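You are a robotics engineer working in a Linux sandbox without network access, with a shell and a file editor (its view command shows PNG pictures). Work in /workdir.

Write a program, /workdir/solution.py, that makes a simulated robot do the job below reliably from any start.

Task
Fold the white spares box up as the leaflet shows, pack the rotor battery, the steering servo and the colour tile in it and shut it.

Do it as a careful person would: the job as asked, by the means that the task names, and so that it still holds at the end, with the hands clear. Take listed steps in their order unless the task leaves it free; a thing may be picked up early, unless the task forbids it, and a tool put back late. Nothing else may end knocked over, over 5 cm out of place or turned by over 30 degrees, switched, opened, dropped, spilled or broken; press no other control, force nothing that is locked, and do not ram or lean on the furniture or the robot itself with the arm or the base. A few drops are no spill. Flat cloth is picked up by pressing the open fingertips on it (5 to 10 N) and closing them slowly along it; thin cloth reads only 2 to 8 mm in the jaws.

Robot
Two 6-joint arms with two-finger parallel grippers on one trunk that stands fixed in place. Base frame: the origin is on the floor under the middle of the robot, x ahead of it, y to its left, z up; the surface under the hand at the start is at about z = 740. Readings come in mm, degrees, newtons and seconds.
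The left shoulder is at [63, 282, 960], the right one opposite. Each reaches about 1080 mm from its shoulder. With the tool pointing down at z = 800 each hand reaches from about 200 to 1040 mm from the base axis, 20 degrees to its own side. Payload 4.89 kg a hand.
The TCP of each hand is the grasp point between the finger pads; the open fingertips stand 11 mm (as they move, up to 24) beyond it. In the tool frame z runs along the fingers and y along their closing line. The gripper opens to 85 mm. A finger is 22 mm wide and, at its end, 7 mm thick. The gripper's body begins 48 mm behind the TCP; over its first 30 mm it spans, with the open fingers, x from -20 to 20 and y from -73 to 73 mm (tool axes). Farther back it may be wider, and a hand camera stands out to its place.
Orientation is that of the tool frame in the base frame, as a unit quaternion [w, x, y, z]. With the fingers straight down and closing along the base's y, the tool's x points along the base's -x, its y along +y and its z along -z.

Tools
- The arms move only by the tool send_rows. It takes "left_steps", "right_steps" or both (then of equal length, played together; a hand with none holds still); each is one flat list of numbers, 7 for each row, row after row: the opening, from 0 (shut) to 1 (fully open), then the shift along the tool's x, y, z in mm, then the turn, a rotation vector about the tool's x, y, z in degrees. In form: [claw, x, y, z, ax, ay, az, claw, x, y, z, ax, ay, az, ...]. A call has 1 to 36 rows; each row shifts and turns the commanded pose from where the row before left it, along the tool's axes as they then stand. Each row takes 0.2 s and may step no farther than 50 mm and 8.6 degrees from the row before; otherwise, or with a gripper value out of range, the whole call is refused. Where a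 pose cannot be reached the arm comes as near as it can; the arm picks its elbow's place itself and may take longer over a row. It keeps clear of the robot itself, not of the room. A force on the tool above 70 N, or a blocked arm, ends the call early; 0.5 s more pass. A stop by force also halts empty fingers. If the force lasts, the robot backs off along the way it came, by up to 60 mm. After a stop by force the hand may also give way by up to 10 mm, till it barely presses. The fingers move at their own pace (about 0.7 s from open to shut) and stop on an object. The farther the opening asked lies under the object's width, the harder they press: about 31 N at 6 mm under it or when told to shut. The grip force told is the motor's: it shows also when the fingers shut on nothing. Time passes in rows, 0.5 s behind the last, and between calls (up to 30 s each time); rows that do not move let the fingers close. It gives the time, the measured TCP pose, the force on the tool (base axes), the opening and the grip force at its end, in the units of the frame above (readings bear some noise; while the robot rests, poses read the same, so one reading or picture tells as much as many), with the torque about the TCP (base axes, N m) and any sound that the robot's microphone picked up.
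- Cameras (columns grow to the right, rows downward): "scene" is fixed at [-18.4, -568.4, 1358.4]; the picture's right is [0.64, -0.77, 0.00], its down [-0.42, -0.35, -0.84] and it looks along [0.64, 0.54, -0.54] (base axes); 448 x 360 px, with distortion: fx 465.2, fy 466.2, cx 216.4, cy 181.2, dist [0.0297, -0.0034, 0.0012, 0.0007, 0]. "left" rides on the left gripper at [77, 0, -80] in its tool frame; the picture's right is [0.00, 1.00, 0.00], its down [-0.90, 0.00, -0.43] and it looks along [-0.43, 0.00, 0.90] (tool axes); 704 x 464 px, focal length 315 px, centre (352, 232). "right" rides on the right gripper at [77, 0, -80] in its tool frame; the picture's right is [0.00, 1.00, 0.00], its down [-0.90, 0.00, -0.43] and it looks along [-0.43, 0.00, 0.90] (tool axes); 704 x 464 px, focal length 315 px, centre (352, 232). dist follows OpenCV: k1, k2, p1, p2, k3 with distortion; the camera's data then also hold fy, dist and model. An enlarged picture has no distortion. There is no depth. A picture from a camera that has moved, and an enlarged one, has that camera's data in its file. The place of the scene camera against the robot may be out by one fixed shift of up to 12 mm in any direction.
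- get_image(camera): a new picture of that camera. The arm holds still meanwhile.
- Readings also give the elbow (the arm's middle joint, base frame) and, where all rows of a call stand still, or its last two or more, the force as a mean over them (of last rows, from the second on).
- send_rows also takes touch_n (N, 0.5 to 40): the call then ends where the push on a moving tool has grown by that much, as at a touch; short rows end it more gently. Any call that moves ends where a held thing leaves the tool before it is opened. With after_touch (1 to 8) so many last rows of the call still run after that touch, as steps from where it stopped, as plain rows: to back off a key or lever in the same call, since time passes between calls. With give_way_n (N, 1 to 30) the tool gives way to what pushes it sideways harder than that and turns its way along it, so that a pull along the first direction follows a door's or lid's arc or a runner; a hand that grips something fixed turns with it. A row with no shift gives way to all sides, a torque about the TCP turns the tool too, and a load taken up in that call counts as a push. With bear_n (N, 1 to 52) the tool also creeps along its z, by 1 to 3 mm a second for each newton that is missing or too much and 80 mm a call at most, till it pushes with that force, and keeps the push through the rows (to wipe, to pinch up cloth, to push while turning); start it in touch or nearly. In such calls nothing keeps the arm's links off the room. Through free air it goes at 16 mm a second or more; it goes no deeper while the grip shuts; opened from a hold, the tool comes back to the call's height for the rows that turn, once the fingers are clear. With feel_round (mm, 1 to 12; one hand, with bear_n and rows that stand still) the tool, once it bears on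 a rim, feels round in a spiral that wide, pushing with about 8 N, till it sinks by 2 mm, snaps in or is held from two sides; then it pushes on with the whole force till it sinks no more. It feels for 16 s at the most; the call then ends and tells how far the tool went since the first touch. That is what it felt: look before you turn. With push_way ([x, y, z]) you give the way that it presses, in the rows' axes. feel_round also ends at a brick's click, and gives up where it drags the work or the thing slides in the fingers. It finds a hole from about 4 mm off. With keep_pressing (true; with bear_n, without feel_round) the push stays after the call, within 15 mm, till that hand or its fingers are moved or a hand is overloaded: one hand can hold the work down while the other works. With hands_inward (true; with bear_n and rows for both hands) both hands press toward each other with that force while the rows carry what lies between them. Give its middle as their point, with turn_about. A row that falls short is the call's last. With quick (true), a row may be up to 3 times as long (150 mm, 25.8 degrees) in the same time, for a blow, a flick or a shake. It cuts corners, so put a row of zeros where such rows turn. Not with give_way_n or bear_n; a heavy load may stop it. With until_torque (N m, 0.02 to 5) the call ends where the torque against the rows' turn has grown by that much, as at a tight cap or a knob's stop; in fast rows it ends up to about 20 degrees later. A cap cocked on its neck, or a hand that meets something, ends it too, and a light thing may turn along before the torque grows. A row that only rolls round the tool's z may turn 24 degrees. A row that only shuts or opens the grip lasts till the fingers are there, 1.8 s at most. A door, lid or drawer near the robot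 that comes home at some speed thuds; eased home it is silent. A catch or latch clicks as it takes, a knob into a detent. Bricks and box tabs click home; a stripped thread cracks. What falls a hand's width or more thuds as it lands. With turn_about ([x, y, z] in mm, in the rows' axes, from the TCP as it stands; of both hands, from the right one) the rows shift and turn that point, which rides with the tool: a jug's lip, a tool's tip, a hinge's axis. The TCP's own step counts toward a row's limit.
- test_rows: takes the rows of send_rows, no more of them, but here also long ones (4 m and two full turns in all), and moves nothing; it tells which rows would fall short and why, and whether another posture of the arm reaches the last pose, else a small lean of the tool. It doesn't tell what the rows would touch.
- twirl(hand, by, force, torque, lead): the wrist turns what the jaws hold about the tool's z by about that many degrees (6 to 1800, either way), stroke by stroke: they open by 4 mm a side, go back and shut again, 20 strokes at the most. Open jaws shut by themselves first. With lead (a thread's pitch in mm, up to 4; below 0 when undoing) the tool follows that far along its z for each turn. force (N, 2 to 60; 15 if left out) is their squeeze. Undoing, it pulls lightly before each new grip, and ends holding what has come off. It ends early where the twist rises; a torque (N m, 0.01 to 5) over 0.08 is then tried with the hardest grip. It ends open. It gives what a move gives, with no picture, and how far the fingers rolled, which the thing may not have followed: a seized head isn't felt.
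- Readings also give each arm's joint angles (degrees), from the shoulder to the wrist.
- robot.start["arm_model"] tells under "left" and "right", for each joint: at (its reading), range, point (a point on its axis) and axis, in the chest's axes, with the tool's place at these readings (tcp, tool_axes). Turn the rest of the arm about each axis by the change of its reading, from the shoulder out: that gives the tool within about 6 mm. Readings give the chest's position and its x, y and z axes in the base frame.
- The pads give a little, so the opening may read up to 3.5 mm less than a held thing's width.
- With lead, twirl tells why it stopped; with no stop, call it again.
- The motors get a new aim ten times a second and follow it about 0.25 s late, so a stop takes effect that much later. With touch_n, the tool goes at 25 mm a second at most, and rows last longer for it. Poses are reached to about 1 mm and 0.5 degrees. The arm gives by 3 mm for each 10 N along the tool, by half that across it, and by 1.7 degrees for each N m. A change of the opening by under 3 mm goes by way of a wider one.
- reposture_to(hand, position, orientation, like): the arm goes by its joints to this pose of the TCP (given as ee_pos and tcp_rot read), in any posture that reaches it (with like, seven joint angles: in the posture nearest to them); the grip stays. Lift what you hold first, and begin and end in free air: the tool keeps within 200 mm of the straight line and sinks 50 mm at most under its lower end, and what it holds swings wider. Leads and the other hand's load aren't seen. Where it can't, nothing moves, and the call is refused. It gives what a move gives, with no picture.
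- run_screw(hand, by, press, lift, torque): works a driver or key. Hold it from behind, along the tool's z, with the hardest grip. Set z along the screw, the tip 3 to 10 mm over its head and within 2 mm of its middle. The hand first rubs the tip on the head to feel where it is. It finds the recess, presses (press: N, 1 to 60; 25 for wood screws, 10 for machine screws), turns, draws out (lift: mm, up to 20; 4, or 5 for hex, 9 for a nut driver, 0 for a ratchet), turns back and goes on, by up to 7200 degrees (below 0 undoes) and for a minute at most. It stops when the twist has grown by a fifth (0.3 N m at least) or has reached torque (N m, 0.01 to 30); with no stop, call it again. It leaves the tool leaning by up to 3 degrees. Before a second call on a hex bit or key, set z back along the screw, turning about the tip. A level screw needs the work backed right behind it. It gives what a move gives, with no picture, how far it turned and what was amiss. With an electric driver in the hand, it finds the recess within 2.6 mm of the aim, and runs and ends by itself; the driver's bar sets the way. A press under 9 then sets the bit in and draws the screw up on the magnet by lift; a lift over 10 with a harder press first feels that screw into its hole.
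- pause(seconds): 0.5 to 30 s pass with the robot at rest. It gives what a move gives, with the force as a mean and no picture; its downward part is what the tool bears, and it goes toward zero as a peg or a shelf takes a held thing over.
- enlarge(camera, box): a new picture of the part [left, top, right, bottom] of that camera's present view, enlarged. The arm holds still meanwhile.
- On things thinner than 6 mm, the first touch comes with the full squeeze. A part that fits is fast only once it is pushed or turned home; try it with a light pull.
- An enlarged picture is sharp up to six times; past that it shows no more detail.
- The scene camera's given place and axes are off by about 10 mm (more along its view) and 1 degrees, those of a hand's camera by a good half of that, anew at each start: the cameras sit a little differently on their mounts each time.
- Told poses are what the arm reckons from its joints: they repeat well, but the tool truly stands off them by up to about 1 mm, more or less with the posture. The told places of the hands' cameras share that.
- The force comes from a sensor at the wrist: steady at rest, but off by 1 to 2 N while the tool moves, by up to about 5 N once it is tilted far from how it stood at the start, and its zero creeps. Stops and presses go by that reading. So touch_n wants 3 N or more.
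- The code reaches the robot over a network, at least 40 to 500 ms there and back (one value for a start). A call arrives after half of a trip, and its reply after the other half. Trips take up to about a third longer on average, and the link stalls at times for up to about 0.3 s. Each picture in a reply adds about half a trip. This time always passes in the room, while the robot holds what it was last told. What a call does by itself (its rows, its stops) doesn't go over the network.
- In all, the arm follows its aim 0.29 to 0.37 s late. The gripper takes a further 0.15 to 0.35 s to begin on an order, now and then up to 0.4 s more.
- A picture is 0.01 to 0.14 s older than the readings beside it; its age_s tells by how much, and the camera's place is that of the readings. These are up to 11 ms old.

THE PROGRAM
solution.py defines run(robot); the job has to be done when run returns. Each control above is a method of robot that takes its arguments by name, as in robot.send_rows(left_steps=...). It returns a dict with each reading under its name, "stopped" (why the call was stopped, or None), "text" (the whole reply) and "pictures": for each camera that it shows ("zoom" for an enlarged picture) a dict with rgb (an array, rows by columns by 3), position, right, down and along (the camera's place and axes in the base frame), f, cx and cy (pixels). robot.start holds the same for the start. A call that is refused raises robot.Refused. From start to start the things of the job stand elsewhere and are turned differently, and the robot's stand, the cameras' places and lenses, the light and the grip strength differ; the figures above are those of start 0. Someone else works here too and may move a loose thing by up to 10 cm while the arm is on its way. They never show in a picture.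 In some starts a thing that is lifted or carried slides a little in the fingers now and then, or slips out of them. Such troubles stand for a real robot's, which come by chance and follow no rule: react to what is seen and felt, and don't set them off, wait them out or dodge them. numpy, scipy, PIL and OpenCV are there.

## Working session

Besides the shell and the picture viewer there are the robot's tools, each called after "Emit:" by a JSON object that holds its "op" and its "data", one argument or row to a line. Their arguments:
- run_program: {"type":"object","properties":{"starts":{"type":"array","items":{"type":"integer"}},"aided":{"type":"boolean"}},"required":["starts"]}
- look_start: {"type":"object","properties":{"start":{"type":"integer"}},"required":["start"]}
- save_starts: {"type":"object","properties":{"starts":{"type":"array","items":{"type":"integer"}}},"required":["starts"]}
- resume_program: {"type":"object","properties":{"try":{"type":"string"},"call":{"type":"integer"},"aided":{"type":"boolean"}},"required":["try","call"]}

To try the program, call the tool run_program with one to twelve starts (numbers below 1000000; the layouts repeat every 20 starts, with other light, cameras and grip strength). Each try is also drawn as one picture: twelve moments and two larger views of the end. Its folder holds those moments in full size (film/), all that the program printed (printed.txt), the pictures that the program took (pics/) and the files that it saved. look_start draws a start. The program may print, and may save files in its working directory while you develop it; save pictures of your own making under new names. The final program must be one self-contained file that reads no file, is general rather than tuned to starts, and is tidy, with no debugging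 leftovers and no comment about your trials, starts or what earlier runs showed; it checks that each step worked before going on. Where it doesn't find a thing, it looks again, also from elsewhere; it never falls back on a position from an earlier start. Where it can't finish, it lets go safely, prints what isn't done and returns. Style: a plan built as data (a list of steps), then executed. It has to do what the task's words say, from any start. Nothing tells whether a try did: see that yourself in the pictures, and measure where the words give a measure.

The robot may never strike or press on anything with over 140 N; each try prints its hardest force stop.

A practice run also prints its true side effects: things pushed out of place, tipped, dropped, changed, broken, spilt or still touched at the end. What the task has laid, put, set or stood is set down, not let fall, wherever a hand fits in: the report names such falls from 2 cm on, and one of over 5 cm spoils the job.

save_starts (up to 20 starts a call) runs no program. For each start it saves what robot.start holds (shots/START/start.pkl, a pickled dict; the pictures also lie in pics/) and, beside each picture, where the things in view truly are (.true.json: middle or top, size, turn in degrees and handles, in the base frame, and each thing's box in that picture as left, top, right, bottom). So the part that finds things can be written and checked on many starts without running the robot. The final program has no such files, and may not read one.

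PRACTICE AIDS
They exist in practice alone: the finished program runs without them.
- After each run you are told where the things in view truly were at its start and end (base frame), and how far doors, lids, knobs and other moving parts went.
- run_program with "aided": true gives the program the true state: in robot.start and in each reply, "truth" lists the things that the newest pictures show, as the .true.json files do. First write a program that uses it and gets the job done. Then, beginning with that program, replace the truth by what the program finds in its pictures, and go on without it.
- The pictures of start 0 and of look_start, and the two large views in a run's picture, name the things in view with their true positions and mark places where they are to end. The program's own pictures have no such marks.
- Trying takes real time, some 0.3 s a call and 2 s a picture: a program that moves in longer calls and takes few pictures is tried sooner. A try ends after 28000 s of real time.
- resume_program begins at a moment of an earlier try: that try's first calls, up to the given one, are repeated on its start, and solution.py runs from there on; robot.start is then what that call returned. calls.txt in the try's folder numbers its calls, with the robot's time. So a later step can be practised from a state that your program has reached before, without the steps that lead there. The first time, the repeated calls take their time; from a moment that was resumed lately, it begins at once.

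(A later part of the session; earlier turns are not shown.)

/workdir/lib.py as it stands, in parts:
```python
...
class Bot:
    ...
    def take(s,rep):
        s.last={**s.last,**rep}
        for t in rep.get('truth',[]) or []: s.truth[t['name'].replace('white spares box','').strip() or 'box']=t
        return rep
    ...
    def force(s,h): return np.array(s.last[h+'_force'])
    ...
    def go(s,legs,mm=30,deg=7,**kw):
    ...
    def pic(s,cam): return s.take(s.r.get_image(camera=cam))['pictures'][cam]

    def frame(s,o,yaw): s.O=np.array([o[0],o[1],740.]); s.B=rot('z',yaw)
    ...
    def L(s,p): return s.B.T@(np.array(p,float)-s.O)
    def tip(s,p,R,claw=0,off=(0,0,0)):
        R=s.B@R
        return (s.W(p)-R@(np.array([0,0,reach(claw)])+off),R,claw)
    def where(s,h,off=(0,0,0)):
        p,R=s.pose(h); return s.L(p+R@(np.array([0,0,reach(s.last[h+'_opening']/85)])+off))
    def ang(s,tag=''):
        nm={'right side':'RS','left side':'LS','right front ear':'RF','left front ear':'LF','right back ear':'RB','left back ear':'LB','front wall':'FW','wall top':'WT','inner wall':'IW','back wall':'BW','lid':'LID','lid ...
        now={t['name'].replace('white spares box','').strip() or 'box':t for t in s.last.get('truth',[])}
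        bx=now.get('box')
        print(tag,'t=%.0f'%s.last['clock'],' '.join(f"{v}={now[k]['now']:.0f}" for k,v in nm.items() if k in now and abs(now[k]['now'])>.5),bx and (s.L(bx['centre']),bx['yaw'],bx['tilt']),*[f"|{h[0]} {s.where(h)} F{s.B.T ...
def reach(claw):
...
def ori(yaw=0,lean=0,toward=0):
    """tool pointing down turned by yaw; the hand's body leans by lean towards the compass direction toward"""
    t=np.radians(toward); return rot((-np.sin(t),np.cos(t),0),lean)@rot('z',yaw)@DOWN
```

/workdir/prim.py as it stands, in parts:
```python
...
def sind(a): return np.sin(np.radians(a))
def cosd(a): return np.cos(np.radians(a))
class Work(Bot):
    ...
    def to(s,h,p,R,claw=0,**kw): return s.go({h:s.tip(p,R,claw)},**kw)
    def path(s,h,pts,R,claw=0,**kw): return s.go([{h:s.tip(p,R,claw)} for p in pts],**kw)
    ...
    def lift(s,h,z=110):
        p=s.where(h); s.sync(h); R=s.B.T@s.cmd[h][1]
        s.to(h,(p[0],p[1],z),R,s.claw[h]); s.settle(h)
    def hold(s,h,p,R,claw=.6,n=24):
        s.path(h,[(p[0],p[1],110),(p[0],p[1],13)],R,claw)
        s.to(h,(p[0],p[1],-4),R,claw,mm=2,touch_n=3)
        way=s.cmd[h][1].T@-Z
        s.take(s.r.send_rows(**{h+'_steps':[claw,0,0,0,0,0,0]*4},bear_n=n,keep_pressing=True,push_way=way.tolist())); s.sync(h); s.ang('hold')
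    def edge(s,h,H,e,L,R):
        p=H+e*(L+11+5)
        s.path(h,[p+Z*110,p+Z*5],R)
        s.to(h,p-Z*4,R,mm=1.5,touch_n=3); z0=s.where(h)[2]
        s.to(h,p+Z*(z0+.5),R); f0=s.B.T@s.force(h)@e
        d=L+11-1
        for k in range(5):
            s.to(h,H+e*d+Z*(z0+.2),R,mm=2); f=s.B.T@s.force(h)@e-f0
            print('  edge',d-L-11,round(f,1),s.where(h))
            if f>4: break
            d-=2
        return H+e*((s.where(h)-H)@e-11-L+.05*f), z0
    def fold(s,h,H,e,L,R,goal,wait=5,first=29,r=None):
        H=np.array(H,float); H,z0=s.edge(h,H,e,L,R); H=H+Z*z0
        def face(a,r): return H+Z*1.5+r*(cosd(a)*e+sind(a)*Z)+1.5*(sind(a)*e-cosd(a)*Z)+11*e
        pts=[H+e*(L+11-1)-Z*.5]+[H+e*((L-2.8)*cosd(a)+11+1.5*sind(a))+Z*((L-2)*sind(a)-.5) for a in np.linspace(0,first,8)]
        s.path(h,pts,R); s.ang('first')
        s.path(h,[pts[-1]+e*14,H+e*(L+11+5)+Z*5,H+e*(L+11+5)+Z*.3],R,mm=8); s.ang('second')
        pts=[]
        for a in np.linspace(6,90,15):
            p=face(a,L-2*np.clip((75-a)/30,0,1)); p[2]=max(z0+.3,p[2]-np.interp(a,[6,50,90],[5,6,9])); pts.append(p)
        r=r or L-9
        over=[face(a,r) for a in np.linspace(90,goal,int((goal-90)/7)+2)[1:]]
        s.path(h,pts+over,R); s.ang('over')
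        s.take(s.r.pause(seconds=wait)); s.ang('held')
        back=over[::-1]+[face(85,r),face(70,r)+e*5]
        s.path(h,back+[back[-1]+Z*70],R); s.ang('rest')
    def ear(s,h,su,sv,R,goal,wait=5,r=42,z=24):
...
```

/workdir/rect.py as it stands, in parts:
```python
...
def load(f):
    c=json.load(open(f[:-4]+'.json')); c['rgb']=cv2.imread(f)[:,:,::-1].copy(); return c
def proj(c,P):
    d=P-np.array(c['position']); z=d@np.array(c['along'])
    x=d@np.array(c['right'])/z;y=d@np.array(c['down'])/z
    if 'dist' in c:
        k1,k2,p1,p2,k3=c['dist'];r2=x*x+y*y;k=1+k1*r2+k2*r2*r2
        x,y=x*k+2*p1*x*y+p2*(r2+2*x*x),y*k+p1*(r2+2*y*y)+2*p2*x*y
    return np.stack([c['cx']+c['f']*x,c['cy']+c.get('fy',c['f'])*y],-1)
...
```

Emit:
{"op": "run_program", "data": {
  "starts": [3],
  "aided": true
}}

```text
start 3: the program ran to its end; ended at 135 s after 42 calls; force stops 0; side effects: fs box is still touched; picture: runs/010_start3/film.png
truly, at the start (base frame, mm): white spares box middle [553.0, 44.0, 741.0], turned -179.0 degrees; rotor battery middle [646.0, 292.0, 750.0], turned 35.0 degrees; white spares box inside top [553.0, 42.0, 743.0], turned -179.0 degrees; steering servo middle [459.0, 267.0, 750.0], turned 69.0 degrees; colour tile middle [447.0, -289.0, 749.0], turned 167.0 degrees; white spares box left lid wing middle [665.0, -143.0, 741.0], turned to 0.0 degrees (shut 90.0, open 0.0); white spares box lid flap middle [556.0, -227.0, 741.0], turned to 0.0 degrees (shut 90.0, open 0.0); white spares box lid middle [555.0, -142.0, 741.0], turned to -0.0 degrees (shut 90.0, open 0.0); white spares box left back ear middle [674.0, -50.0, 741.0], turned to 0.0 degrees (shut 90.0, open 0.0); white spares box inner wall middle [551.0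, 192.0, 741.0], turned to 0.0 degrees (shut 90.0, open 0.0); white spares box wall top middle [551.0, 166.0, 741.0], turned to -0.0 degrees (shut 90.0, open 0.0); white spares box back wall middle [554.0, -52.0, 741.0], turned to -0.0 degrees (shut 90.0, open 0.0); white spares box front wall middle [552.0, 139.0, 741.0], turned to -0.0 degrees (shut 90.0, open 0.0); white spares box right lid wing middle [445.0, -146.0, 741.0], turned to 0.0 degrees (shut 90.0, open 0.0); white spares box right front ear middle [432.0, 140.0, 741.0], turned to -0.0 degrees (shut 90.0, open 0.0); white spares box left front ear middle [672.0, 142.0, 741.0], turned to -0.0 degrees (shut 90.0, open 0.0)
truly, at the end (base frame, mm): white spares box middle [555.0, 44.0, 741.0], turned -179.0 degrees; rotor battery middle [646.0, 292.0, 750.0], turned 35.0 degrees; white spares box inside top [555.0, 42.0, 743.0], turned -179.0 degrees; steering servo middle [459.0, 267.0, 750.0], turned 69.0 degrees; colour tile middle [447.0, -289.0, 749.0], turned 167.0 degrees; white spares box back wall middle [556.0, -52.0, 741.0], turned to 0.1 degrees (shut 90.0, open 0.0); white spares box left back ear middle [632.0, -25.0, 770.0], turned to 86.8 degrees (shut 90.0, open 0.0); white spares box left side middle [657.0, 45.0, 764.0], turned to 76.7 degrees (shut 90.0, open 0.0); white spares box right side middle [435.0, 42.0, 742.0], turned to 0.1 degrees (shut 90.0, open 0.0); white spares box left front ear middle [627.0, 115.0, 771.0], turned to 86.6 degrees (shut 90.0, open 0.0); white spares box front wall middle [553.0, 139.0, 742.0], turned to 0.0 degrees (shut 90.0, open 0.0); white spares box right back ear middle [436.0, -53.0, 742.0], turned to 0.1 degrees (shut 90.0, open 0.0); white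 spares box right front ear middle [433.0, 139.0, 742.0], turned to 0.0 degrees (shut 90.0, open 0.0); white spares box wall top middle [553.0, 166.0, 742.0], turned to -0.0 degrees (shut 90.0, open 0.0); white spares box inner wall middle [553.0, 192.0, 742.0], turned to -0.0 degrees (shut 90.0, open 0.0); white spares box lid middle [557.0, -142.0, 741.0], turned to -0.1 degrees (shut 90.0, open 0.0)
truly, parts that move: white spares box left lid wing turns from 90 (shut) to 0 (open) degrees: 0 at the start, 0 to 0 on the way, 0 at the end; white spares box lid flap turns from 90 (shut) to 0 (open) degrees: 0 at the start, 0 to 0 on the way, 0 at the end; white spares box lid turns from 90 (shut) to 0 (open) degrees: -0 at the start, -0.1 to -0 on the way, -0.1 at the end; white spares box left back ear turns from 90 (shut) to 0 (open) degrees: 0 at the start, -6.5 to 150.1 on the way, 86.8 at the end; white spares box inner wall turns from 90 (shut) to 0 (open) degrees: 0 at the start, 0 to 0 on the way, -0 at the end; white spares box wall top turns from 90 (shut) to 0 (open) degrees: -0 at the start, -0 to -0 on the way, -0 at the end; white spares box back wall turns from 90 (shut) to 0 (open) degrees: -0 at the start, -0 to 0.1 on the way, 0.1 at the end; white spares box front wall turns from 90 (shut) to 0 (open) degrees: -0 at the start, -0 to -0 on the way, 0 at the end
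4 LB=-4 (array([1. , 0.4, 1. ]), -179.0, 0) |l [ 1.4 29.8  6.7] F[-3.   0.2 23.6] |r [ 84.1 -24.4  25.8] F[4.1 0.4 5.4] 
held t=61 LS=138 LF=-6 LB=-6 (array([1. , 0.4, 1. ]), -179.0, 0) |l [ 1.4 29.8  6.7] F[-3.4  0.  23.2] |r [ 83.8 -24.4  25.4] F[ 3.4 -0.   5.3] 
rest t=64 LS=80 LF=-1 LB=-1 (array([1. , 0.4, 1. ]), -179.0, 0) |l [ 1.5 29.8  6.7] F[-3.4 -0.4 23.2] |r [130.  -24.7 104.4] F[-0.4  0.6 -0.2] 
ear over t=70 LS=77 LF=-1 LB=150 (array([1. , 0.4, 1. ]), -179.0, 0) |l [ 1.5 29.8  6.7] F[-3.3 -0.2 23.4] |r [ 67.8 -34.6  23.3] F[-0.8 -0.2 -0.1] 
held t=75 LS=76 LF=-1 LB=149 (array([1. , 0.4, 1. ]), -179.0, 0) |l [ 1.5 29.8  6.7] F[-3.2  0.  23.7] |r [ 67.4 -34.7  23.7] F[-0.6  0.2  0. ] 
ear rest t=78 LS=76 LF=-1 LB=87 (array([1. , 0.4, 1. ]), -179.0, 0) |l [ 1.5 29.8  6.7] F[-3.2  0.  23.6] |r [ 60.4 -92.7 103.1] F[-0.3  0.3 -0.4] 
ear over t=84 LS=76 LF=-1 LB=87 (array([1. , 0.4, 1. ]), -179.0, 0) |l [ 1.5 29.8  6.7] F[-3.2 -0.4 23.4] |r [-67.1 -35.1  23.9] F[0.  0.3 0.3] 
held t=90 LS=76 LF=-1 LB=87 (array([1. , 0.4, 1. ]), -179.0, 0) |l [ 1.5 29.8  6.7] F[-3.7 -0.4 23.4] |r [-67.  -35.2  23.9] F[-0.  -0.6  0. ] 
ear rest t=94 LS=76 LF=-1 LB=87 (array([1. , 0.4, 1. ]), -179.0, 0) |l [ 1.5 29.8  6.7] F[-3.2 -0.2 23.6] |r [-59.5 -92.2 103.7] F[-0.1  0.1 -0.2] 
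hold t=105 LS=76 LF=-1 LB=87 (array([2. , 0.4, 1. ]), -179.0, 0) |l [129.2 130.1 119.1] F[-0.8 -0.6 -0.5] |r [ -0.4 -24.9   6. ] F[-2.8 -1.7 23.5] 
ear over t=110 LS=77 LF=148 LB=87 (array([2. , 0.4, 1. ]), -179.0, 0) |l [66.2 34.5 24.6] F[-1.2  0.  -0.5] |r [ -0.5 -24.9   6. ] F[-2.9 -1.5 22.8] 
held t=116 LS=77 LF=148 LB=87 (array([2. , 0.4, 1. ]), -179.0, 0) |l [66.2 34.7 24.5] F[-0.7 -0.2 -0.3] |r [ -0.4 -24.7   6. ] F[-2.8 -1.5 23.1] 
ear rest t=119 LS=77 LF=87 LB=87 (array([2. , 0.4, 1. ]), -179.0, 0) |l [ 59.3  92.4 104.8] F[-0.3 -0.4 -0.9] |r [ -0.4 -24.7   5.9] F[-2.6 -1.3 22.9] 
ear over t=125 LS=77 LF=87 LB=87 (array([2. , 0.4, 1. ]), -179.0, 0) |l [-68.2  34.2  25.3] F[-0.1 -0.6  0.1] |r [ -0.3 -24.8   5.9] F[-2.8 -1.  24.4] 
held t=130 LS=77 LF=87 LB=87 (array([2. , 0.4, 1. ]), -179.0, 0) |l [-68.4  34.1  25.5] F[-0.3 -0.1 -0.1] |r [ -0.3 -24.8   5.9] F[-2.9 -1.2 24.4] 
ear rest t=134 LS=77 LF=87 LB=87 (array([2. , 0.4, 1. ]), -179.0, 0) |l [-60.6  92.2 104.2] F[-0.7 -0.7 -0.2] |r [ -0.3 -24.8   5.9] F[-2.9 -1.5 24.7] 
end t=134 LS=77 LF=87 LB=87 (array([2. , 0.4, 1. ]), -179.0, 0) |l [-60.6  92.2 104.2] F[-0.7 -0.7 -0.2] |r [ -0.3 -24.8   5.9] F[-2.9 -1.5 24.7] 
222.07683801651
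```

```bash
cd /workdir; sed 's/(array.*0) |l/|l/' runs/010_start3/printed.txt | head -28 | cut -c1-170
```

```text
hold t=9  |l [ 0.8 30.2  6.6] F[-4.7  0.3 24.3] |r [-160.3  -25.6  119.7] F[ 0.1  0.4 -0.2] 
  edge -1.0 6.7 [-154.4  -25.8   -0.2]
first t=18  |l [ 1.6 30.   6.7] F[-2.6 -0.3 23.1] |r [-146.7  -25.2   20.6] F[ 0.   0.  -0.4] 
second t=20  |l [ 1.6 30.   6.7] F[-2.7 -0.7 23. ] |r [-158.9  -25.5   -0.3] F[-0.2  0.1 -0.2] 
over t=25  |l [ 1.6 30.   6.7] F[-2.  -0.9 22.9] |r [-79.2 -25.6  22.7] F[-0.1  0.1  0.2] 
held t=31  |l [ 1.5 30.   6.7] F[-1.9 -0.7 22.9] |r [-79.3 -25.6  22.7] F[-0.3  0.2  0.3] 
rest t=34  |l [ 1.4 30.   6.7] F[-2.1 -0.9 23. ] |r [-128.1  -25.7  104.9] F[-0.1  0.2 -0.5] 
  edge -1.0 8.7 [156.1 -24.7   0.5]
first t=48  |l [ 1.6 30.   6.7] F[-3.4  0.2 24.1] |r [149.6 -24.6  20.4] F[-0.1  0.3 -0.2] 
second t=50  |l [ 1.6 29.9  6.7] F[-3.7 -0.1 24. ] |r [162.  -24.8  -0.2] F[-0.4  0.   0.8] 
over t=55 LS=137 LF=-4 LB=-4 |l [ 1.4 29.8  6.7] F[-3.   0.2 23.6] |r [ 84.1 -24.4  25.8] F[4.1 0.4 5.4] 
held t=61 LS=138 LF=-6 LB=-6 |l [ 1.4 29.8  6.7] F[-3.4  0.  23.2] |r [ 83.8 -24.4  25.4] F[ 3.4 -0.   5.3] 
rest t=64 LS=80 LF=-1 LB=-1 |l [ 1.5 29.8  6.7] F[-3.4 -0.4 23.2] |r [130.  -24.7 104.4] F[-0.4  0.6 -0.2] 
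ear over t=70 LS=77 LF=-1 LB=150 |l [ 1.5 29.8  6.7] F[-3.3 -0.2 23.4] |r [ 67.8 -34.6  23.3] F[-0.8 -0.2 -0.1] 
held t=75 LS=76 LF=-1 LB=149 |l [ 1.5 29.8  6.7] F[-3.2  0.  23.7] |r [ 67.4 -34.7  23.7] F[-0.6  0.2  0. ] 
ear rest t=78 LS=76 LF=-1 LB=87 |l [ 1.5 29.8  6.7] F[-3.2  0.  23.6] |r [ 60.4 -92.7 103.1] F[-0.3  0.3 -0.4] 
ear over t=84 LS=76 LF=-1 LB=87 |l [ 1.5 29.8  6.7] F[-3.2 -0.4 23.4] |r [-67.1 -35.1  23.9] F[0.  0.3 0.3] 
held t=90 LS=76 LF=-1 LB=87 |l [ 1.5 29.8  6.7] F[-3.7 -0.4 23.4] |r [-67.  -35.2  23.9] F[-0.  -0.6  0. ] 
ear rest t=94 LS=76 LF=-1 LB=87 |l [ 1.5 29.8  6.7] F[-3.2 -0.2 23.6] |r [-59.5 -92.2 103.7] F[-0.1  0.1 -0.2] 
hold t=105 LS=76 LF=-1 LB=87 |l [129.2 130.1 119.1] F[-0.8 -0.6 -0.5] |r [ -0.4 -24.9   6. ] F[-2.8 -1.7 23.5] 
ear over t=110 LS=77 LF=148 LB=87 |l [66.2 34.5 24.6] F[-1.2  0.  -0.5] |r [ -0.5 -24.9   6. ] F[-2.9 -1.5 22.8] 
held t=116 LS=77 LF=148 LB=87 |l [66.2 34.7 24.5] F[-0.7 -0.2 -0.3] |r [ -0.4 -24.7   6. ] F[-2.8 -1.5 23.1] 
ear rest t=119 LS=77 LF=87 LB=87 |l [ 59.3  92.4 104.8] F[-0.3 -0.4 -0.9] |r [ -0.4 -24.7   5.9] F[-2.6 -1.3 22.9] 
ear over t=125 LS=77 LF=87 LB=87 |l [-68.2  34.2  25.3] F[-0.1 -0.6  0.1] |r [ -0.3 -24.8   5.9] F[-2.8 -1.  24.4] 
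held t=130 LS=77 LF=87 LB=87 |l [-68.4  34.1  25.5] F[-0.3 -0.1 -0.1] |r [ -0.3 -24.8   5.9] F[-2.9 -1.2 24.4] 
ear rest t=134 LS=77 LF=87 LB=87 |l [-60.6  92.2 104.2] F[-0.7 -0.7 -0.2] |r [ -0.3 -24.8   5.9] F[-2.9 -1.5 24.7] 
end t=134 LS=77 LF=87 LB=87 |l [-60.6  92.2 104.2] F[-0.7 -0.7 -0.2] |r [ -0.3 -24.8   5.9] F[-2.9 -1.5 24.7] 
222.07683801651
```

```bash
cd /workdir; python3 - <<'E'
s=open('prim.py').read()
a=s.index("    def edge("); b=s.index("        pts=[]\n        for a in np.linspace(6,90,15)")
s=s[:a]+'''    def edge(s,h,H,e,L,R,push=16):
        p=H+e*(L+11+5)
        s.path(h,[p+Z*110,p+Z*5],R)
        s.to(h,p-Z*4,R,mm=1.5,touch_n=3); z0=s.where(h)[2]
        d=L+11-2.5
        for k in range(5):
            s.to(h,H+e*d+Z*(z0-.4),R,mm=2.5); f=s.B.T@s.force(h)@e
            print('  edge',d-L-11,round(f,1),s.where(h),z0)
            if f>push-2: break
            d-=np.clip((push-f)/4.5,.5,2.5)
        return H+e*((s.where(h)-H)@e-11-L+.06*f), z0, H+e*d
    def fold(s,h,H,e,L,R,goal,wait=5,first=27,r=None,log=False):
        H=np.array(H,float); H,z0,P=s.edge(h,H,e,L,R); H=H+Z*z0
        def face(a,r): return H+Z*1.5+r*(cosd(a)*e+sind(a)*Z)+1.5*(sind(a)*e-cosd(a)*Z)+11*e
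        rad=(P-H)@e-11
        pts=[H+e*(rad*cosd(a)+11+1.5*sind(a))+Z*(rad*sind(a)-.4) for a in np.linspace(0,first,9)[1:]]
        if log:
            for p in pts: s.to(h,p,R); s.ang('   f')
        else: s.path(h,pts,R); s.ang('first')
        s.path(h,[pts[-1]+e*16,H+e*(L+11+5)+Z*5,H+e*(L+11+5)+Z*.3],R,mm=8); s.ang('second')
'''+s[b:]
s=s.replace("claw=.6,n=24","claw=.6,n=34")
open('prim.py','w').write(s)
s=open('lib.py').read()
s=s.replace("""bx and (s.L(bx['centre']),bx['yaw'],bx['tilt'])""","""bx and f"box{s.L(bx['centre'])}{bx['yaw']:.0f},{bx['tilt']}\"""")
open('lib.py','w').write(s)
E
cat > e.py <<'E'
def run(robot):
    import time; t0=time.time()
    b=Work(robot); b.frame((553,43.6),0.7)
    Rh=ori(-90,22,90); Rf=ori(0)
    b.go({'right':b.tip((-160,-25,120),Rf),'left':b.tip((0,30,120),Rh,.6)})
    b.pic('scene')
    b.hold('left',(0,30),Rh)
    b.fold('right',(-96.5,-25,0),-U,45.5,Rf,146,log=True)
    if b.truth['right side']['now']<60: return
    b.path('right',[(-130,-130,120),(160,-130,120)],Rf)
    b.fold('right',(96.5,-25,0),U,45.5,Rf,146)
    if b.truth['left side']['now']<60: return
    Re=ori(0,12,-90)
    b.ear('right',1,-1,Re,162)
    b.ear('right',-1,-1,Re,162)
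    b.lift('left')
    Rh=ori(90,22,-90); Re=ori(0,12,90)
    b.go({'left':b.tip((130,130,120),Re),'right':b.tip((0,-25,120),Rh,.6)})
    b.hold('right',(0,-25),Rh)
    b.ear('left',1,1,Re,162)
    b.ear('left',-1,1,Re,162)
    b.pic('scene'); b.ang('end')
    print(time.time()-t0)
E
cat lib.py prim.py e.py > solution.py
```

```text
(no output)
```

Emit:
{"op": "run_program", "data": {
  "starts": [3],
  "aided": true
}}

```text
start 3: the program ran to its end; ended at 140 s after 51 calls; force stops 0; side effects: fs box is still touched; picture: runs/011_start3/film.png
truly, at the start (base frame, mm): white spares box middle [553.0, 44.0, 741.0], turned -179.0 degrees; rotor battery middle [646.0, 292.0, 750.0], turned 35.0 degrees; white spares box inside top [553.0, 42.0, 743.0], turned -179.0 degrees; steering servo middle [459.0, 267.0, 750.0], turned 69.0 degrees; colour tile middle [447.0, -289.0, 749.0], turned 167.0 degrees; white spares box left lid wing middle [665.0, -143.0, 741.0], turned to 0.0 degrees (shut 90.0, open 0.0); white spares box lid flap middle [556.0, -227.0, 741.0], turned to 0.0 degrees (shut 90.0, open 0.0); white spares box lid middle [555.0, -142.0, 741.0], turned to -0.0 degrees (shut 90.0, open 0.0); white spares box left back ear middle [674.0, -50.0, 741.0], turned to 0.0 degrees (shut 90.0, open 0.0); white spares box inner wall middle [551.0, 192.0, 741.0], turned to 0.0 degrees (shut 90.0, open 0.0); white spares box wall top middle [551.0, 166.0, 741.0], turned to -0.0 degrees (shut 90.0, open 0.0); white spares box back wall middle [554.0, -52.0, 741.0], turned to -0.0 degrees (shut 90.0, open 0.0); white spares box front wall middle [552.0, 139.0, 741.0], turned to -0.0 degrees (shut 90.0, open 0.0); white spares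 box right lid wing middle [445.0, -146.0, 741.0], turned to 0.0 degrees (shut 90.0, open 0.0); white spares box right front ear middle [432.0, 140.0, 741.0], turned to -0.0 degrees (shut 90.0, open 0.0); white spares box left front ear middle [672.0, 142.0, 741.0], turned to -0.0 degrees (shut 90.0, open 0.0)
truly, at the end (base frame, mm): white spares box middle [555.0, 44.0, 741.0], turned -179.0 degrees; rotor battery middle [646.0, 292.0, 750.0], turned 35.0 degrees; white spares box inside top [555.0, 42.0, 743.0], turned -179.0 degrees; steering servo middle [459.0, 267.0, 750.0], turned 69.0 degrees; colour tile middle [447.0, -289.0, 749.0], turned 167.0 degrees; white spares box back wall middle [556.0, -51.0, 741.0], turned to 0.2 degrees (shut 90.0, open 0.0); white spares box right back ear middle [479.0, -25.0, 771.0], turned to 90.0 degrees (shut 90.0, open 0.0); white spares box left back ear middle [633.0, -23.0, 771.0], turned to 90.8 degrees (shut 90.0, open 0.0); white spares box right front ear middle [480.0, 111.0, 772.0], turned to 90.9 degrees (shut 90.0, open 0.0); white spares box right side middle [452.0, 43.0, 764.0], turned to 75.3 degrees (shut 90.0, open 0.0); white spares box left side middle [657.0, 45.0, 764.0], turned to 75.1 degrees (shut 90.0, open 0.0); white spares box left front ear middle [628.0, 113.0, 772.0], turned to 90.0 degrees (shut 90.0, open 0.0); white spares box front wall middle [554.0, 139.0, 742.0], turned to 0.1 degrees (shut 90.0, open 0.0); white spares box wall top middle [554.0, 166.0, 742.0], turned to -0.0 degrees (shut 90.0, open 0.0); white spares box inner wall middle [553.0, 192.0, 742.0], turned to -0.0 degrees (shut 90.0, open 0.0); white spares box lid middle [557.0, -141.0, 742.0], turned to -0.1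 degrees (shut 90.0, open 0.0)
truly, parts that move: white spares box left lid wing turns from 90 (shut) to 0 (open) degrees: 0 at the start, 0 to 0 on the way, -0 at the end; white spares box lid flap turns from 90 (shut) to 0 (open) degrees: 0 at the start, 0 to 0 on the way, 0 at the end; white spares box lid turns from 90 (shut) to 0 (open) degrees: -0 at the start, -0.1 to -0 on the way, -0.1 at the end; white spares box left back ear turns from 90 (shut) to 0 (open) degrees: 0 at the start, -5.6 to 154.4 on the way, 90.8 at the end; white spares box inner wall turns from 90 (shut) to 0 (open) degrees: 0 at the start, 0 to 0 on the way, -0 at the end; white spares box wall top turns from 90 (shut) to 0 (open) degrees: -0 at the start, -0 to -0 on the way, -0 at the end; white spares box back wall turns from 90 (shut) to 0 (open) degrees: -0 at the start, -0 to 0.2 on the way, 0.2 at the end; white spares box front wall turns from 90 (shut) to 0 (open) degrees: -0 at the start, -0 to 0.1 on the way, 0.1 at the end
3.8 -25.4  26.4] F[3.3 0.2 5.9] 
held t=67 RS=80 LS=137 RF=-1 LF=-6 RB=-1 LB=-6 box[1.  0.4 1. ]-179,0 |l [ 1.4 29.8  6.4] F[-4.5 -0.7 34.8] |r [ 83.4 -25.4  25.9] F[2.1 0.4 5.5] 
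rest t=70 RS=80 LS=80 RF=-1 LF=-1 RB=-1 LB=-1 box[1.  0.4 1. ]-179,0 |l [ 1.5 29.8  6.4] F[-4.  -0.6 34.3] |r [129.7 -25.7 104.9] F[-0.1  0.6 -0.1] 
ear over t=76 RS=80 LS=75 RF=-1 LF=-1 RB=-1 LB=154 box[1.  0.4 1. ]-179,0 |l [ 1.5 29.8  6.4] F[-4.3 -0.4 35.3] |r [ 71.2 -33.2  23.2] F[-0.6  0.1  0.1] 
held t=82 RS=80 LS=75 RF=-1 LF=-1 RB=-1 LB=154 box[1.  0.4 1. ]-179,0 |l [ 1.5 29.8  6.4] F[-4.5 -0.4 35. ] |r [ 71.3 -33.3  23.1] F[-0.5 -0.3  0. ] 
ear rest t=85 RS=80 LS=74 RF=-1 LF=-1 RB=-1 LB=91 box[1.  0.4 1. ]-179,0 |l [ 1.6 29.8  6.4] F[-4.  -0.7 35.1] |r [ 61.1 -93.2 103.2] F[-0.2  0.  -0.1] 
ear over t=92 RS=73 LS=74 RF=-1 LF=-1 RB=154 LB=91 box[1.  0.4 1. ]-179,0 |l [ 1.6 29.8  6.4] F[-4.1 -0.6 34.9] |r [-69.8 -33.7  24.9] F[ 0.3 -0.2  0. ] 
held t=97 RS=73 LS=74 RF=-1 LF=-1 RB=153 LB=91 box[1.  0.4 1. ]-179,0 |l [ 1.6 29.8  6.4] F[-4.2 -0.5 34.9] |r [-69.8 -33.6  24.9] F[ 0.6 -0.3 -0.2] 
ear rest t=100 RS=73 LS=74 RF=-1 LF=-1 RB=90 LB=91 box[1.  0.4 1. ]-179,0 |l [ 1.6 29.8  6.4] F[-3.7 -0.7 34.3] |r [-60.  -93.  104.6] F[-0.2 -0.2 -0.4] 
hold t=111 RS=73 LS=74 RF=-1 LF=-1 RB=90 LB=91 box[1.  0.4 1. ]-179,0 |l [128.2 129.8 119.4] F[-0.9 -0.9 -0.8] |r [ -0.3 -24.7   6.3] F[-5.2 -2.2 32.5] 
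ear over t=117 RS=73 LS=75 RF=-1 LF=153 RB=90 LB=91 box[1.  0.4 1. ]-179,0 |l [70.3 32.2 24.5] F[-1.3 -0.3  0.2] |r [ -0.2 -24.6   6.3] F[-4.8 -2.2 34.1] 
held t=122 RS=73 LS=75 RF=-1 LF=153 RB=90 LB=91 box[2.  0.4 1. ]-179,0 |l [70.4 32.3 24.5] F[-1.4 -0.4  0. ] |r [ -0.2 -24.6   6.3] F[-4.7 -1.8 33.9] 
ear rest t=125 RS=73 LS=75 RF=-1 LF=90 RB=90 LB=91 box[2.  0.4 1. ]-179,0 |l [ 60.   92.7 104.1] F[-0.7 -0.7 -0.6] |r [ -0.2 -24.6   6.3] F[-4.7 -1.8 33.8] 
ear over t=131 RS=75 LS=75 RF=155 LF=90 RB=90 LB=91 box[2.  0.4 1. ]-179,0 |l [-69.8  32.7  24.6] F[ 0.1 -0.3  0.1] |r [  0.4 -24.4   6.1] F[-4.9 -2.  33.6] 
held t=137 RS=75 LS=75 RF=155 LF=90 RB=90 LB=91 box[2.  0.4 1. ]-179,0 |l [-69.8  32.6  24.4] F[ 0.1 -0.2 -0.4] |r [  0.4 -24.4   6. ] F[-4.8 -1.7 33.4] 
ear rest t=140 RS=75 LS=75 RF=91 LF=90 RB=90 LB=91 box[2.  0.4 1. ]-179,0 |l [-60.2  92.4 104.7] F[-0.6 -1.  -0.8] |r [  0.5 -24.4   6. ] F[-4.4 -1.8 33.5] 
end t=140 RS=75 LS=75 RF=91 LF=90 RB=90 LB=91 box[2.  0.4 1. ]-179,0 |l [-60.2  92.4 104.7] F[-0.6 -1.  -0.8] |r [  0.5 -24.4   6. ] F[-4.4 -1.8 33.5] 
254.68794560432434
```

```bash
cd /workdir; head -24 runs/011_start3/printed.txt | cut -c1-170
```

```text
hold t=9  box[0.  0.4 1. ]-179,0 |l [ 1.  30.1  6.5] F[-5.3  0.1 33.1] |r [-160.4  -25.   119.5] F[ 0.1  0.5 -0.3] 
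  edge -2.5 12.7 [-154.4  -24.8   -0.2] -0.22646242321661703
  edge -3.2400596905148547 12.8 [-154.3  -24.9   -0.2] -0.22646242321661703
  edge -3.950840105665783 15.5 [-154.1  -24.9   -0.2] -0.22646242321661703
   f t=17  box[1.  0.4 1. ]-179,0 |l [ 1.6 30.1  6.4] F[-4.2  0.1 34.4] |r [-153.6  -25.3   -0.1] F[-12.7   0.2   0.6] 
   f t=18 RS=3 box[1.  0.4 1. ]-179,0 |l [ 1.6 30.1  6.4] F[-3.8 -0.1 34.5] |r [-153.2  -25.2    2.3] F[-10.8   1.4  -0.9] 
   f t=19 RS=6 box[1.  0.4 1. ]-179,0 |l [ 1.6 30.   6.4] F[-3.7 -0.2 34.8] |r [-153.   -25.2    4.9] F[-10.2   0.8  -1.2] 
   f t=20 RS=9 box[1.  0.4 1. ]-179,0 |l [ 1.7 30.   6.4] F[-3.6 -0.1 34.6] |r [-152.5  -25.7    6.6] F[-11.    1.4  -1.6] 
   f t=21 RS=11 box[1.  0.4 1. ]-179,0 |l [ 1.7 30.   6.4] F[-3.5 -0.4 34.4] |r [-152.1  -25.7    8.8] F[-10.8   1.3  -1.9] 
   f t=22 RS=14 box[2.  0.4 1. ]-179,0 |l [ 1.9 30.   6.4] F[-3.5 -0.7 34.5] |r [-151.4  -26.1   10.8] F[-11.8   0.9  -2.1] 
   f t=23 RS=16 box[2.  0.4 1. ]-179,0 |l [ 1.9 30.   6.4] F[-3.  -0.6 34.3] |r [-150.8  -25.8   12.7] F[-12.6  -1.1  -1.5] 
   f t=24 RS=19 box[2.  0.4 1. ]-179,0 |l [ 1.9 30.   6.4] F[-2.9 -0.5 34.3] |r [-149.9  -25.9   15.4] F[-12.8  -1.6  -0.9] 
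second t=26 RS=3 box[2.  0.4 1. ]-179,0 |l [ 2.  30.   6.4] F[-3.3 -0.6 34.8] |r [-159.8  -25.4   -0. ] F[-0.3  0.   0.1] 
over t=31 RS=137 RF=-5 RB=-5 box[2.  0.4 1. ]-179,0 |l [ 2.  30.   6.4] F[-3.2 -0.5 34.8] |r [-80.3 -25.   25.7] F[-4.  -0.7  7.6] 
held t=37 RS=138 RF=-8 RB=-8 box[2.  0.4 1. ]-179,0 |l [ 2.  30.   6.4] F[-3.2 -0.4 34.4] |r [-79.8 -25.   25.3] F[-2.9  0.   7.1] 
rest t=40 RS=80 RF=-1 RB=-1 box[2.  0.4 1. ]-179,0 |l [ 2.1 30.   6.4] F[-3.3 -0.2 34.9] |r [-127.8  -25.4  104.6] F[-0.1  0.2 -0.2] 
  edge -2.5 13.0 [156.1 -26.2   0.5] -0.42617411777632697
  edge -3.16226695399871 13.9 [155.9 -26.5   0.5] -0.42617411777632697
  edge -3.66226695399871 16.2 [155.6 -26.5   0.7] -0.42617411777632697
first t=54 RS=80 LS=23 RF=-1 RB=-1 box[1.  0.4 1. ]-179,0 |l [ 1.6 29.8  6.4] F[-4.9 -0.5 35.6] |r [151.6 -26.8  18.1] F[13.6 -2.3  0.6] 
second t=56 RS=80 LS=6 RF=-1 RB=-1 box[1.  0.4 1. ]-179,0 |l [ 1.5 29.8  6.4] F[-4.2 -0.7 34.5] |r [161.7 -25.3  -0.2] F[-0.2  0.1  0.3] 
over t=61 RS=80 LS=136 RF=-1 LF=-3 RB=-1 LB=-3 box[1.  0.4 1. ]-179,0 |l [ 1.4 29.8  6.4] F[-4.3 -0.6 34.8] |r [ 83.8 -25.4  26.4] F[3.3 0.2 5.9] 
held t=67 RS=80 LS=137 RF=-1 LF=-6 RB=-1 LB=-6 box[1.  0.4 1. ]-179,0 |l [ 1.4 29.8  6.4] F[-4.5 -0.7 34.8] |r [ 83.4 -25.4  25.9] F[2.1 0.4 5.5] 
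rest t=70 RS=80 LS=80 RF=-1 LF=-1 RB=-1 LB=-1 box[1.  0.4 1. ]-179,0 |l [ 1.5 29.8  6.4] F[-4.  -0.6 34.3] |r [129.7 -25.7 104.9] F[-0.1  0.6 -0.1] 
```

```bash
cd /workdir; tail -2 runs/011_start3/calls.txt; cat >> prim.py <<'E'
    def front(s,h,log=True):
        R=ori(-90); e=V; L=97
        H,z0,P=s.edge(h,np.array([0,71.5,0]),e,L,R,push=13); H=H+Z*z0
        def face(a,r): return H+Z*1.5+r*(cosd(a)*e+sind(a)*Z)+1.5*(sind(a)*e-cosd(a)*Z)+11*e
        rad=(P-H)@e-11
        pts=[H+e*(rad*cosd(a)+11+1.5*sind(a))+Z*(rad*sind(a)-.4) for a in np.linspace(0,30,13)[1:]]
        for i in range(0,12,3): s.path(h,pts[i:i+3],R); s.ang('   f')
        s.path(h,[pts[-1]+e*22,H+e*(L+11+5)+Z*5,H+e*(L+11+5)+Z*.3],R,mm=10); s.ang('second')
        pts=[]
        for a in np.linspace(6,90,15):
            p=face(a,L-2.2*np.clip((75-a)/30,0,1)); p[2]=max(z0+.3,p[2]-np.interp(a,[6,50,90],[6,10,12])); pts.append(p)
        for i in range(0,15,3): s.path(h,pts[i:i+3],R); s.ang('   s')
        C=H+V*-3.5+Z*50
        def top(a,r=37): return C+r*(-sind(a)*V+cosd(a)*Z)+4*(cosd(a)*V+sind(a)*Z)+11*V
        pts=[top(a) for a in np.linspace(10,90,9)]
        for i in range(0,9,3): s.path(h,pts[i:i+3],R); s.ang('   t')
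        for p in ((0,34,50),(0,28,44),(0,24,38)): s.to(h,p,R,mm=4); s.ang('   d')
        s.take(s.r.pause(seconds=4)); s.ang('held')
        s.path(h,[(0,34,52)]+pts[::-2]+[(0,100,90),(0,135,85),(0,150,130)],R); s.ang('rest')
E
cat > e.py <<'E'
def run(robot):
    b=Work(robot); b.frame((555,43.6),0.9); b.claw={'left':0,'right':.6}
    b.go({'left':b.tip((0,185,120),ori(-90))}); b.pic('left')
    b.front('left')
    b.pic('left')
E
cat lib.py prim.py e.py > solution.py
```

```text
50 140.0 s send_rows
51 140.2 s get_image
```

Emit:
{"op": "resume_program", "data": {
  "try": "011_start3",
  "call": 51,
  "aided": true
}}

```text
start 3: the program ran to its end; ended at 179 s after 24 calls; force stops 0; side effects: fs box is still touched; picture: runs/012_start3/film.png
truly, at the start (base frame, mm): white spares box middle [553.0, 44.0, 741.0], turned -179.0 degrees; rotor battery middle [646.0, 292.0, 750.0], turned 35.0 degrees; white spares box inside top [553.0, 42.0, 743.0], turned -179.0 degrees; steering servo middle [459.0, 267.0, 750.0], turned 69.0 degrees; colour tile middle [447.0, -289.0, 749.0], turned 167.0 degrees; white spares box left lid wing middle [665.0, -143.0, 741.0], turned to 0.0 degrees (shut 90.0, open 0.0); white spares box lid flap middle [556.0, -227.0, 741.0], turned to 0.0 degrees (shut 90.0, open 0.0); white spares box lid middle [555.0, -142.0, 741.0], turned to -0.0 degrees (shut 90.0, open 0.0); white spares box left back ear middle [674.0, -50.0, 741.0], turned to 0.0 degrees (shut 90.0, open 0.0); white spares box inner wall middle [551.0, 192.0, 741.0], turned to 0.0 degrees (shut 90.0, open 0.0); white spares box wall top middle [551.0, 166.0, 741.0], turned to -0.0 degrees (shut 90.0, open 0.0); white spares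 box back wall middle [554.0, -52.0, 741.0], turned to -0.0 degrees (shut 90.0, open 0.0); white spares box front wall middle [552.0, 139.0, 741.0], turned to -0.0 degrees (shut 90.0, open 0.0); white spares box right lid wing middle [445.0, -146.0, 741.0], turned to 0.0 degrees (shut 90.0, open 0.0); white spares box right front ear middle [432.0, 140.0, 741.0], turned to -0.0 degrees (shut 90.0, open 0.0); white spares box left front ear middle [672.0, 142.0, 741.0], turned to -0.0 degrees (shut 90.0, open 0.0)
truly, at the end (base frame, mm): white spares box middle [555.0, 44.0, 741.0], turned -179.0 degrees; rotor battery middle [646.0, 292.0, 750.0], turned 35.0 degrees; white spares box inside top [555.0, 42.0, 743.0], turned -179.0 degrees; steering servo middle [459.0, 267.0, 750.0], turned 69.0 degrees; colour tile middle [447.0, -289.0, 749.0], turned 167.0 degrees; white spares box back wall middle [556.0, -52.0, 741.0], turned to 0.2 degrees (shut 90.0, open 0.0); white spares box right back ear middle [479.0, -25.0, 771.0], turned to 89.9 degrees (shut 90.0, open 0.0); white spares box left back ear middle [633.0, -23.0, 771.0], turned to 90.8 degrees (shut 90.0, open 0.0); white spares box right side middle [453.0, 43.0, 764.0], turned to 75.3 degrees (shut 90.0, open 0.0); white spares box left side middle [658.0, 45.0, 764.0], turned to 75.1 degrees (shut 90.0, open 0.0); white spares box right front ear middle [480.0, 111.0, 772.0], turned to 90.9 degrees (shut 90.0, open 0.0); white spares box left front ear middle [629.0, 113.0, 772.0], turned to 89.9 degrees (shut 90.0, open 0.0); white spares box front wall middle [554.0, 139.0, 742.0], turned to -0.0 degrees (shut 90.0, open 0.0); white spares box inner wall middle [554.0, 192.0, 743.0], turned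 to -1.6 degrees (shut 90.0, open 0.0); white spares box wall top middle [554.0, 166.0, 742.0], turned to 3.5 degrees (shut 90.0, open 0.0); white spares box lid middle [557.0, -142.0, 742.0], turned to -0.2 degrees (shut 90.0, open 0.0)
truly, parts that move: white spares box left lid wing turns from 90 (shut) to 0 (open) degrees: 0 at the start, 0 to 0 on the way, -0 at the end; white spares box lid flap turns from 90 (shut) to 0 (open) degrees: 0 at the start, 0 to 0 on the way, 0 at the end; white spares box lid turns from 90 (shut) to 0 (open) degrees: -0 at the start, -0.2 to -0 on the way, -0.2 at the end; white spares box left back ear turns from 90 (shut) to 0 (open) degrees: 0 at the start, -5.6 to 154.4 on the way, 90.8 at the end; white spares box inner wall turns from 90 (shut) to 0 (open) degrees: 0 at the start, -1.6 to 14.5 on the way, -1.6 at the end; white spares box wall top turns from 90 (shut) to 0 (open) degrees: -0 at the start, -0.2 to 19.1 on the way, 3.5 at the end; white spares box back wall turns from 90 (shut) to 0 (open) degrees: -0 at the start, -0 to 0.2 on the way, 0.2 at the end; white spares box front wall turns from 90 (shut) to 0 (open) degrees: -0 at the start, -0 to 15.3 on the way, -0 at the end
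] F[0.4 9.8 1.3] |r [ -1.5 -24.7   5.8] F[-4.  -2.1 33.2] 
   f t=154 RS=75 LS=75 RF=91 LF=90 RB=90 LB=91 FW=15 WT=14 IW=12 box[0.  0.4 1. ]-179,0 |l [  0.4 167.9  45.9] F[0.8 7.  1.2] |r [ -1.4 -24.7   5.8] F[-4.3 -2.2 33.2] 
second t=157 RS=75 LS=75 RF=91 LF=90 RB=90 LB=91 FW=1 box[0.  0.4 1. ]-179,0 |l [  0.4 186.4   0.2] F[-0.2 -0.5 -0.1] |r [ -1.4 -24.6   5.8] F[-3.9 -2.1 33.5] 
   s t=158 RS=75 LS=75 RF=91 LF=90 RB=90 LB=91 FW=6 WT=6 IW=6 box[0.  0.4 1. ]-179,0 |l [  0.1 177.8  22.1] F[1.1 9.6 0.7] |r [ -1.4 -24.6   5.8] F[-3.6 -2.3 33.4] 
   s t=159 RS=75 LS=75 RF=91 LF=90 RB=90 LB=91 FW=13 WT=19 IW=14 box[0.  0.4 1. ]-179,0 |l [  0.1 164.3  48.3] F[0.8 7.  2.5] |r [ -1.4 -24.7   5.8] F[-3.5 -2.1 33.2] 
   s t=161 RS=75 LS=75 RF=91 LF=90 RB=90 LB=91 WT=4 IW=-2 box[0.  0.4 1. ]-179,0 |l [ -0.1 141.2  67.9] F[-0.3 -0.8 -0.5] |r [ -1.4 -24.7   5.8] F[-3.7 -2.2 33.2] 
   s t=162 RS=75 LS=75 RF=91 LF=90 RB=90 LB=91 WT=4 IW=-2 box[0.  0.4 1. ]-179,0 |l [ -0.3 115.9  82.5] F[-0.1 -0.1  0. ] |r [ -1.4 -24.7   5.8] F[-3.6 -1.9 32.9] 
   s t=163 RS=75 LS=75 RF=91 LF=90 RB=90 LB=91 WT=4 IW=-2 box[0.  0.4 1. ]-179,0 |l [-0.2 86.  86.7] F[-0.1  0.1  0. ] |r [ -1.4 -24.7   5.8] F[-3.6 -1.9 33. ] 
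   t t=165 RS=75 LS=75 RF=91 LF=90 RB=90 LB=91 WT=4 IW=-2 box[0.  0.4 1. ]-179,0 |l [-0.7 65.6 84.4] F[ 0.1 -0.  -0.1] |r [ -1.4 -24.7   5.8] F[-3.8 -1.9 33.2] 
   t t=166 RS=75 LS=75 RF=91 LF=90 RB=90 LB=91 WT=4 IW=-2 box[0.  0.4 1. ]-179,0 |l [-0.4 50.3 72.2] F[-0.5 -0.1 -0.1] |r [ -1.4 -24.6   5.8] F[-3.7 -2.2 33.3] 
   t t=167 RS=75 LS=75 RF=91 LF=90 RB=90 LB=91 WT=4 IW=-2 box[0.  0.4 1. ]-179,0 |l [-0.3 43.6 54.7] F[-0.2 -0.4  0.2] |r [ -1.4 -24.6   5.8] F[-3.7 -1.9 33.2] 
   d t=169 RS=75 LS=75 RF=91 LF=90 RB=90 LB=91 WT=4 IW=-2 box[0.  0.4 1. ]-179,0 |l [-0.6 33.4 49.9] F[-0.1 -0.1  0.1] |r [ -1.4 -24.6   5.8] F[-3.5 -2.3 33.4] 
   d t=170 RS=75 LS=75 RF=91 LF=90 RB=90 LB=91 WT=4 IW=-2 box[0.  0.4 1. ]-179,0 |l [-0.  27.8 44.2] F[ 0.   0.4 -0.1] |r [ -1.4 -24.6   5.8] F[-3.5 -1.8 33.4] 
   d t=171 RS=75 LS=75 RF=91 LF=90 RB=90 LB=91 WT=4 IW=-2 box[0.  0.4 1. ]-179,0 |l [-0.6 24.  39.6] F[-0.4  2.5  3.9] |r [ -1.3 -24.7   5.9] F[-2.8 -2.9 32.8] 
held t=176 RS=75 LS=75 RF=91 LF=90 RB=90 LB=91 WT=4 IW=-2 box[0.  0.4 1. ]-179,0 |l [-0.6 24.  39.4] F[-0.8  2.7  4.1] |r [ -1.3 -24.7   5.9] F[-3.1 -3.2 32.5] 
rest t=179 RS=75 LS=75 RF=91 LF=90 RB=90 LB=91 WT=4 IW=-2 box[0.  0.4 1. ]-179,0 |l [ -0.7 149.8 130. ] F[-0.4 -0.7 -0.7] |r [ -1.4 -24.6   5.8] F[-3.2 -2.  33. ]
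```

```bash
cd /workdir; head -12 runs/012_start3/printed.txt | sed 's/RF=.*LB=[0-9]*//; s/|r.*//' | cut -c1-170
```

```text
  edge -2.5 11.8 [  0.4 180.7   0.3] 0.173826010067728
   f t=150 RS=75 LS=75  FW=4 WT=3 IW=2 box[0.  0.4 1. ]-179,0 |l [  0.4 180.1  11.4] F[ 1.3 10.7  0. ] 
   f t=151 RS=75 LS=75  FW=6 WT=8 IW=7 box[0.  0.4 1. ]-179,0 |l [  0.3 177.4  23.6] F[ 1.8 10.4  0.6] 
   f t=153 RS=75 LS=75  FW=10 WT=12 IW=11 box[0.  0.4 1. ]-179,0 |l [  0.2 173.1  35.1] F[0.4 9.8 1.3] 
   f t=154 RS=75 LS=75  FW=15 WT=14 IW=12 box[0.  0.4 1. ]-179,0 |l [  0.4 167.9  45.9] F[0.8 7.  1.2] 
second t=157 RS=75 LS=75  FW=1 box[0.  0.4 1. ]-179,0 |l [  0.4 186.4   0.2] F[-0.2 -0.5 -0.1] 
   s t=158 RS=75 LS=75  FW=6 WT=6 IW=6 box[0.  0.4 1. ]-179,0 |l [  0.1 177.8  22.1] F[1.1 9.6 0.7] 
   s t=159 RS=75 LS=75  FW=13 WT=19 IW=14 box[0.  0.4 1. ]-179,0 |l [  0.1 164.3  48.3] F[0.8 7.  2.5] 
   s t=161 RS=75 LS=75  WT=4 IW=-2 box[0.  0.4 1. ]-179,0 |l [ -0.1 141.2  67.9] F[-0.3 -0.8 -0.5] 
   s t=162 RS=75 LS=75  WT=4 IW=-2 box[0.  0.4 1. ]-179,0 |l [ -0.3 115.9  82.5] F[-0.1 -0.1  0. ] 
   s t=163 RS=75 LS=75  WT=4 IW=-2 box[0.  0.4 1. ]-179,0 |l [-0.2 86.  86.7] F[-0.1  0.1  0. ] 
   t t=165 RS=75 LS=75  WT=4 IW=-2 box[0.  0.4 1. ]-179,0 |l [-0.7 65.6 84.4] F[ 0.1 -0.  -0.1] 
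```

```bash
cd /workdir; cat > /tmp/g.py <<'E'
import sys; sys.path.insert(0,'/workdir')
from rect import *
c=load('runs/004_start3/pics/031_left.png')
s=2.5
x=np.arange(140,-140,-1/s);d=np.arange(260,-10,-1/s)
X,D=np.meshgrid(x,d)
P=np.stack([555-X,0*X-139.6,742.5+D],-1)
p=proj(c,P).astype(np.float32)-.5
im=cv2.remap(c['rgb'],p[...,0],p[...,1],cv2.INTER_CUBIC)
im=(255*(im/255.)**.55).astype(np.uint8)
for v in range(-120,140,20):
    xx=int((140-v)*s); cv2.line(im,(xx,0),(xx,8),(255,255,0)); cv2.putText(im,str(v),(xx-14,22),0,0.4,(255,255,0))
for u in range(0,260,20):
    y=int((260-u)*s); cv2.line(im,(0,y),(8,y),(255,255,0)); cv2.putText(im,str(u),(10,y+4),0,0.4,(255,255,0))
f=cv2.imread('runs/012_start3/film.png')[:,:,::-1]
f=cv2.resize(f[600:,:640],None,fx=675/400,fy=675/400)
cv2.imwrite('v/a.png',np.hstack([im,f[:675]])[:,:,::-1])
E
python3 /tmp/g.py
```

```text
(no output)
```

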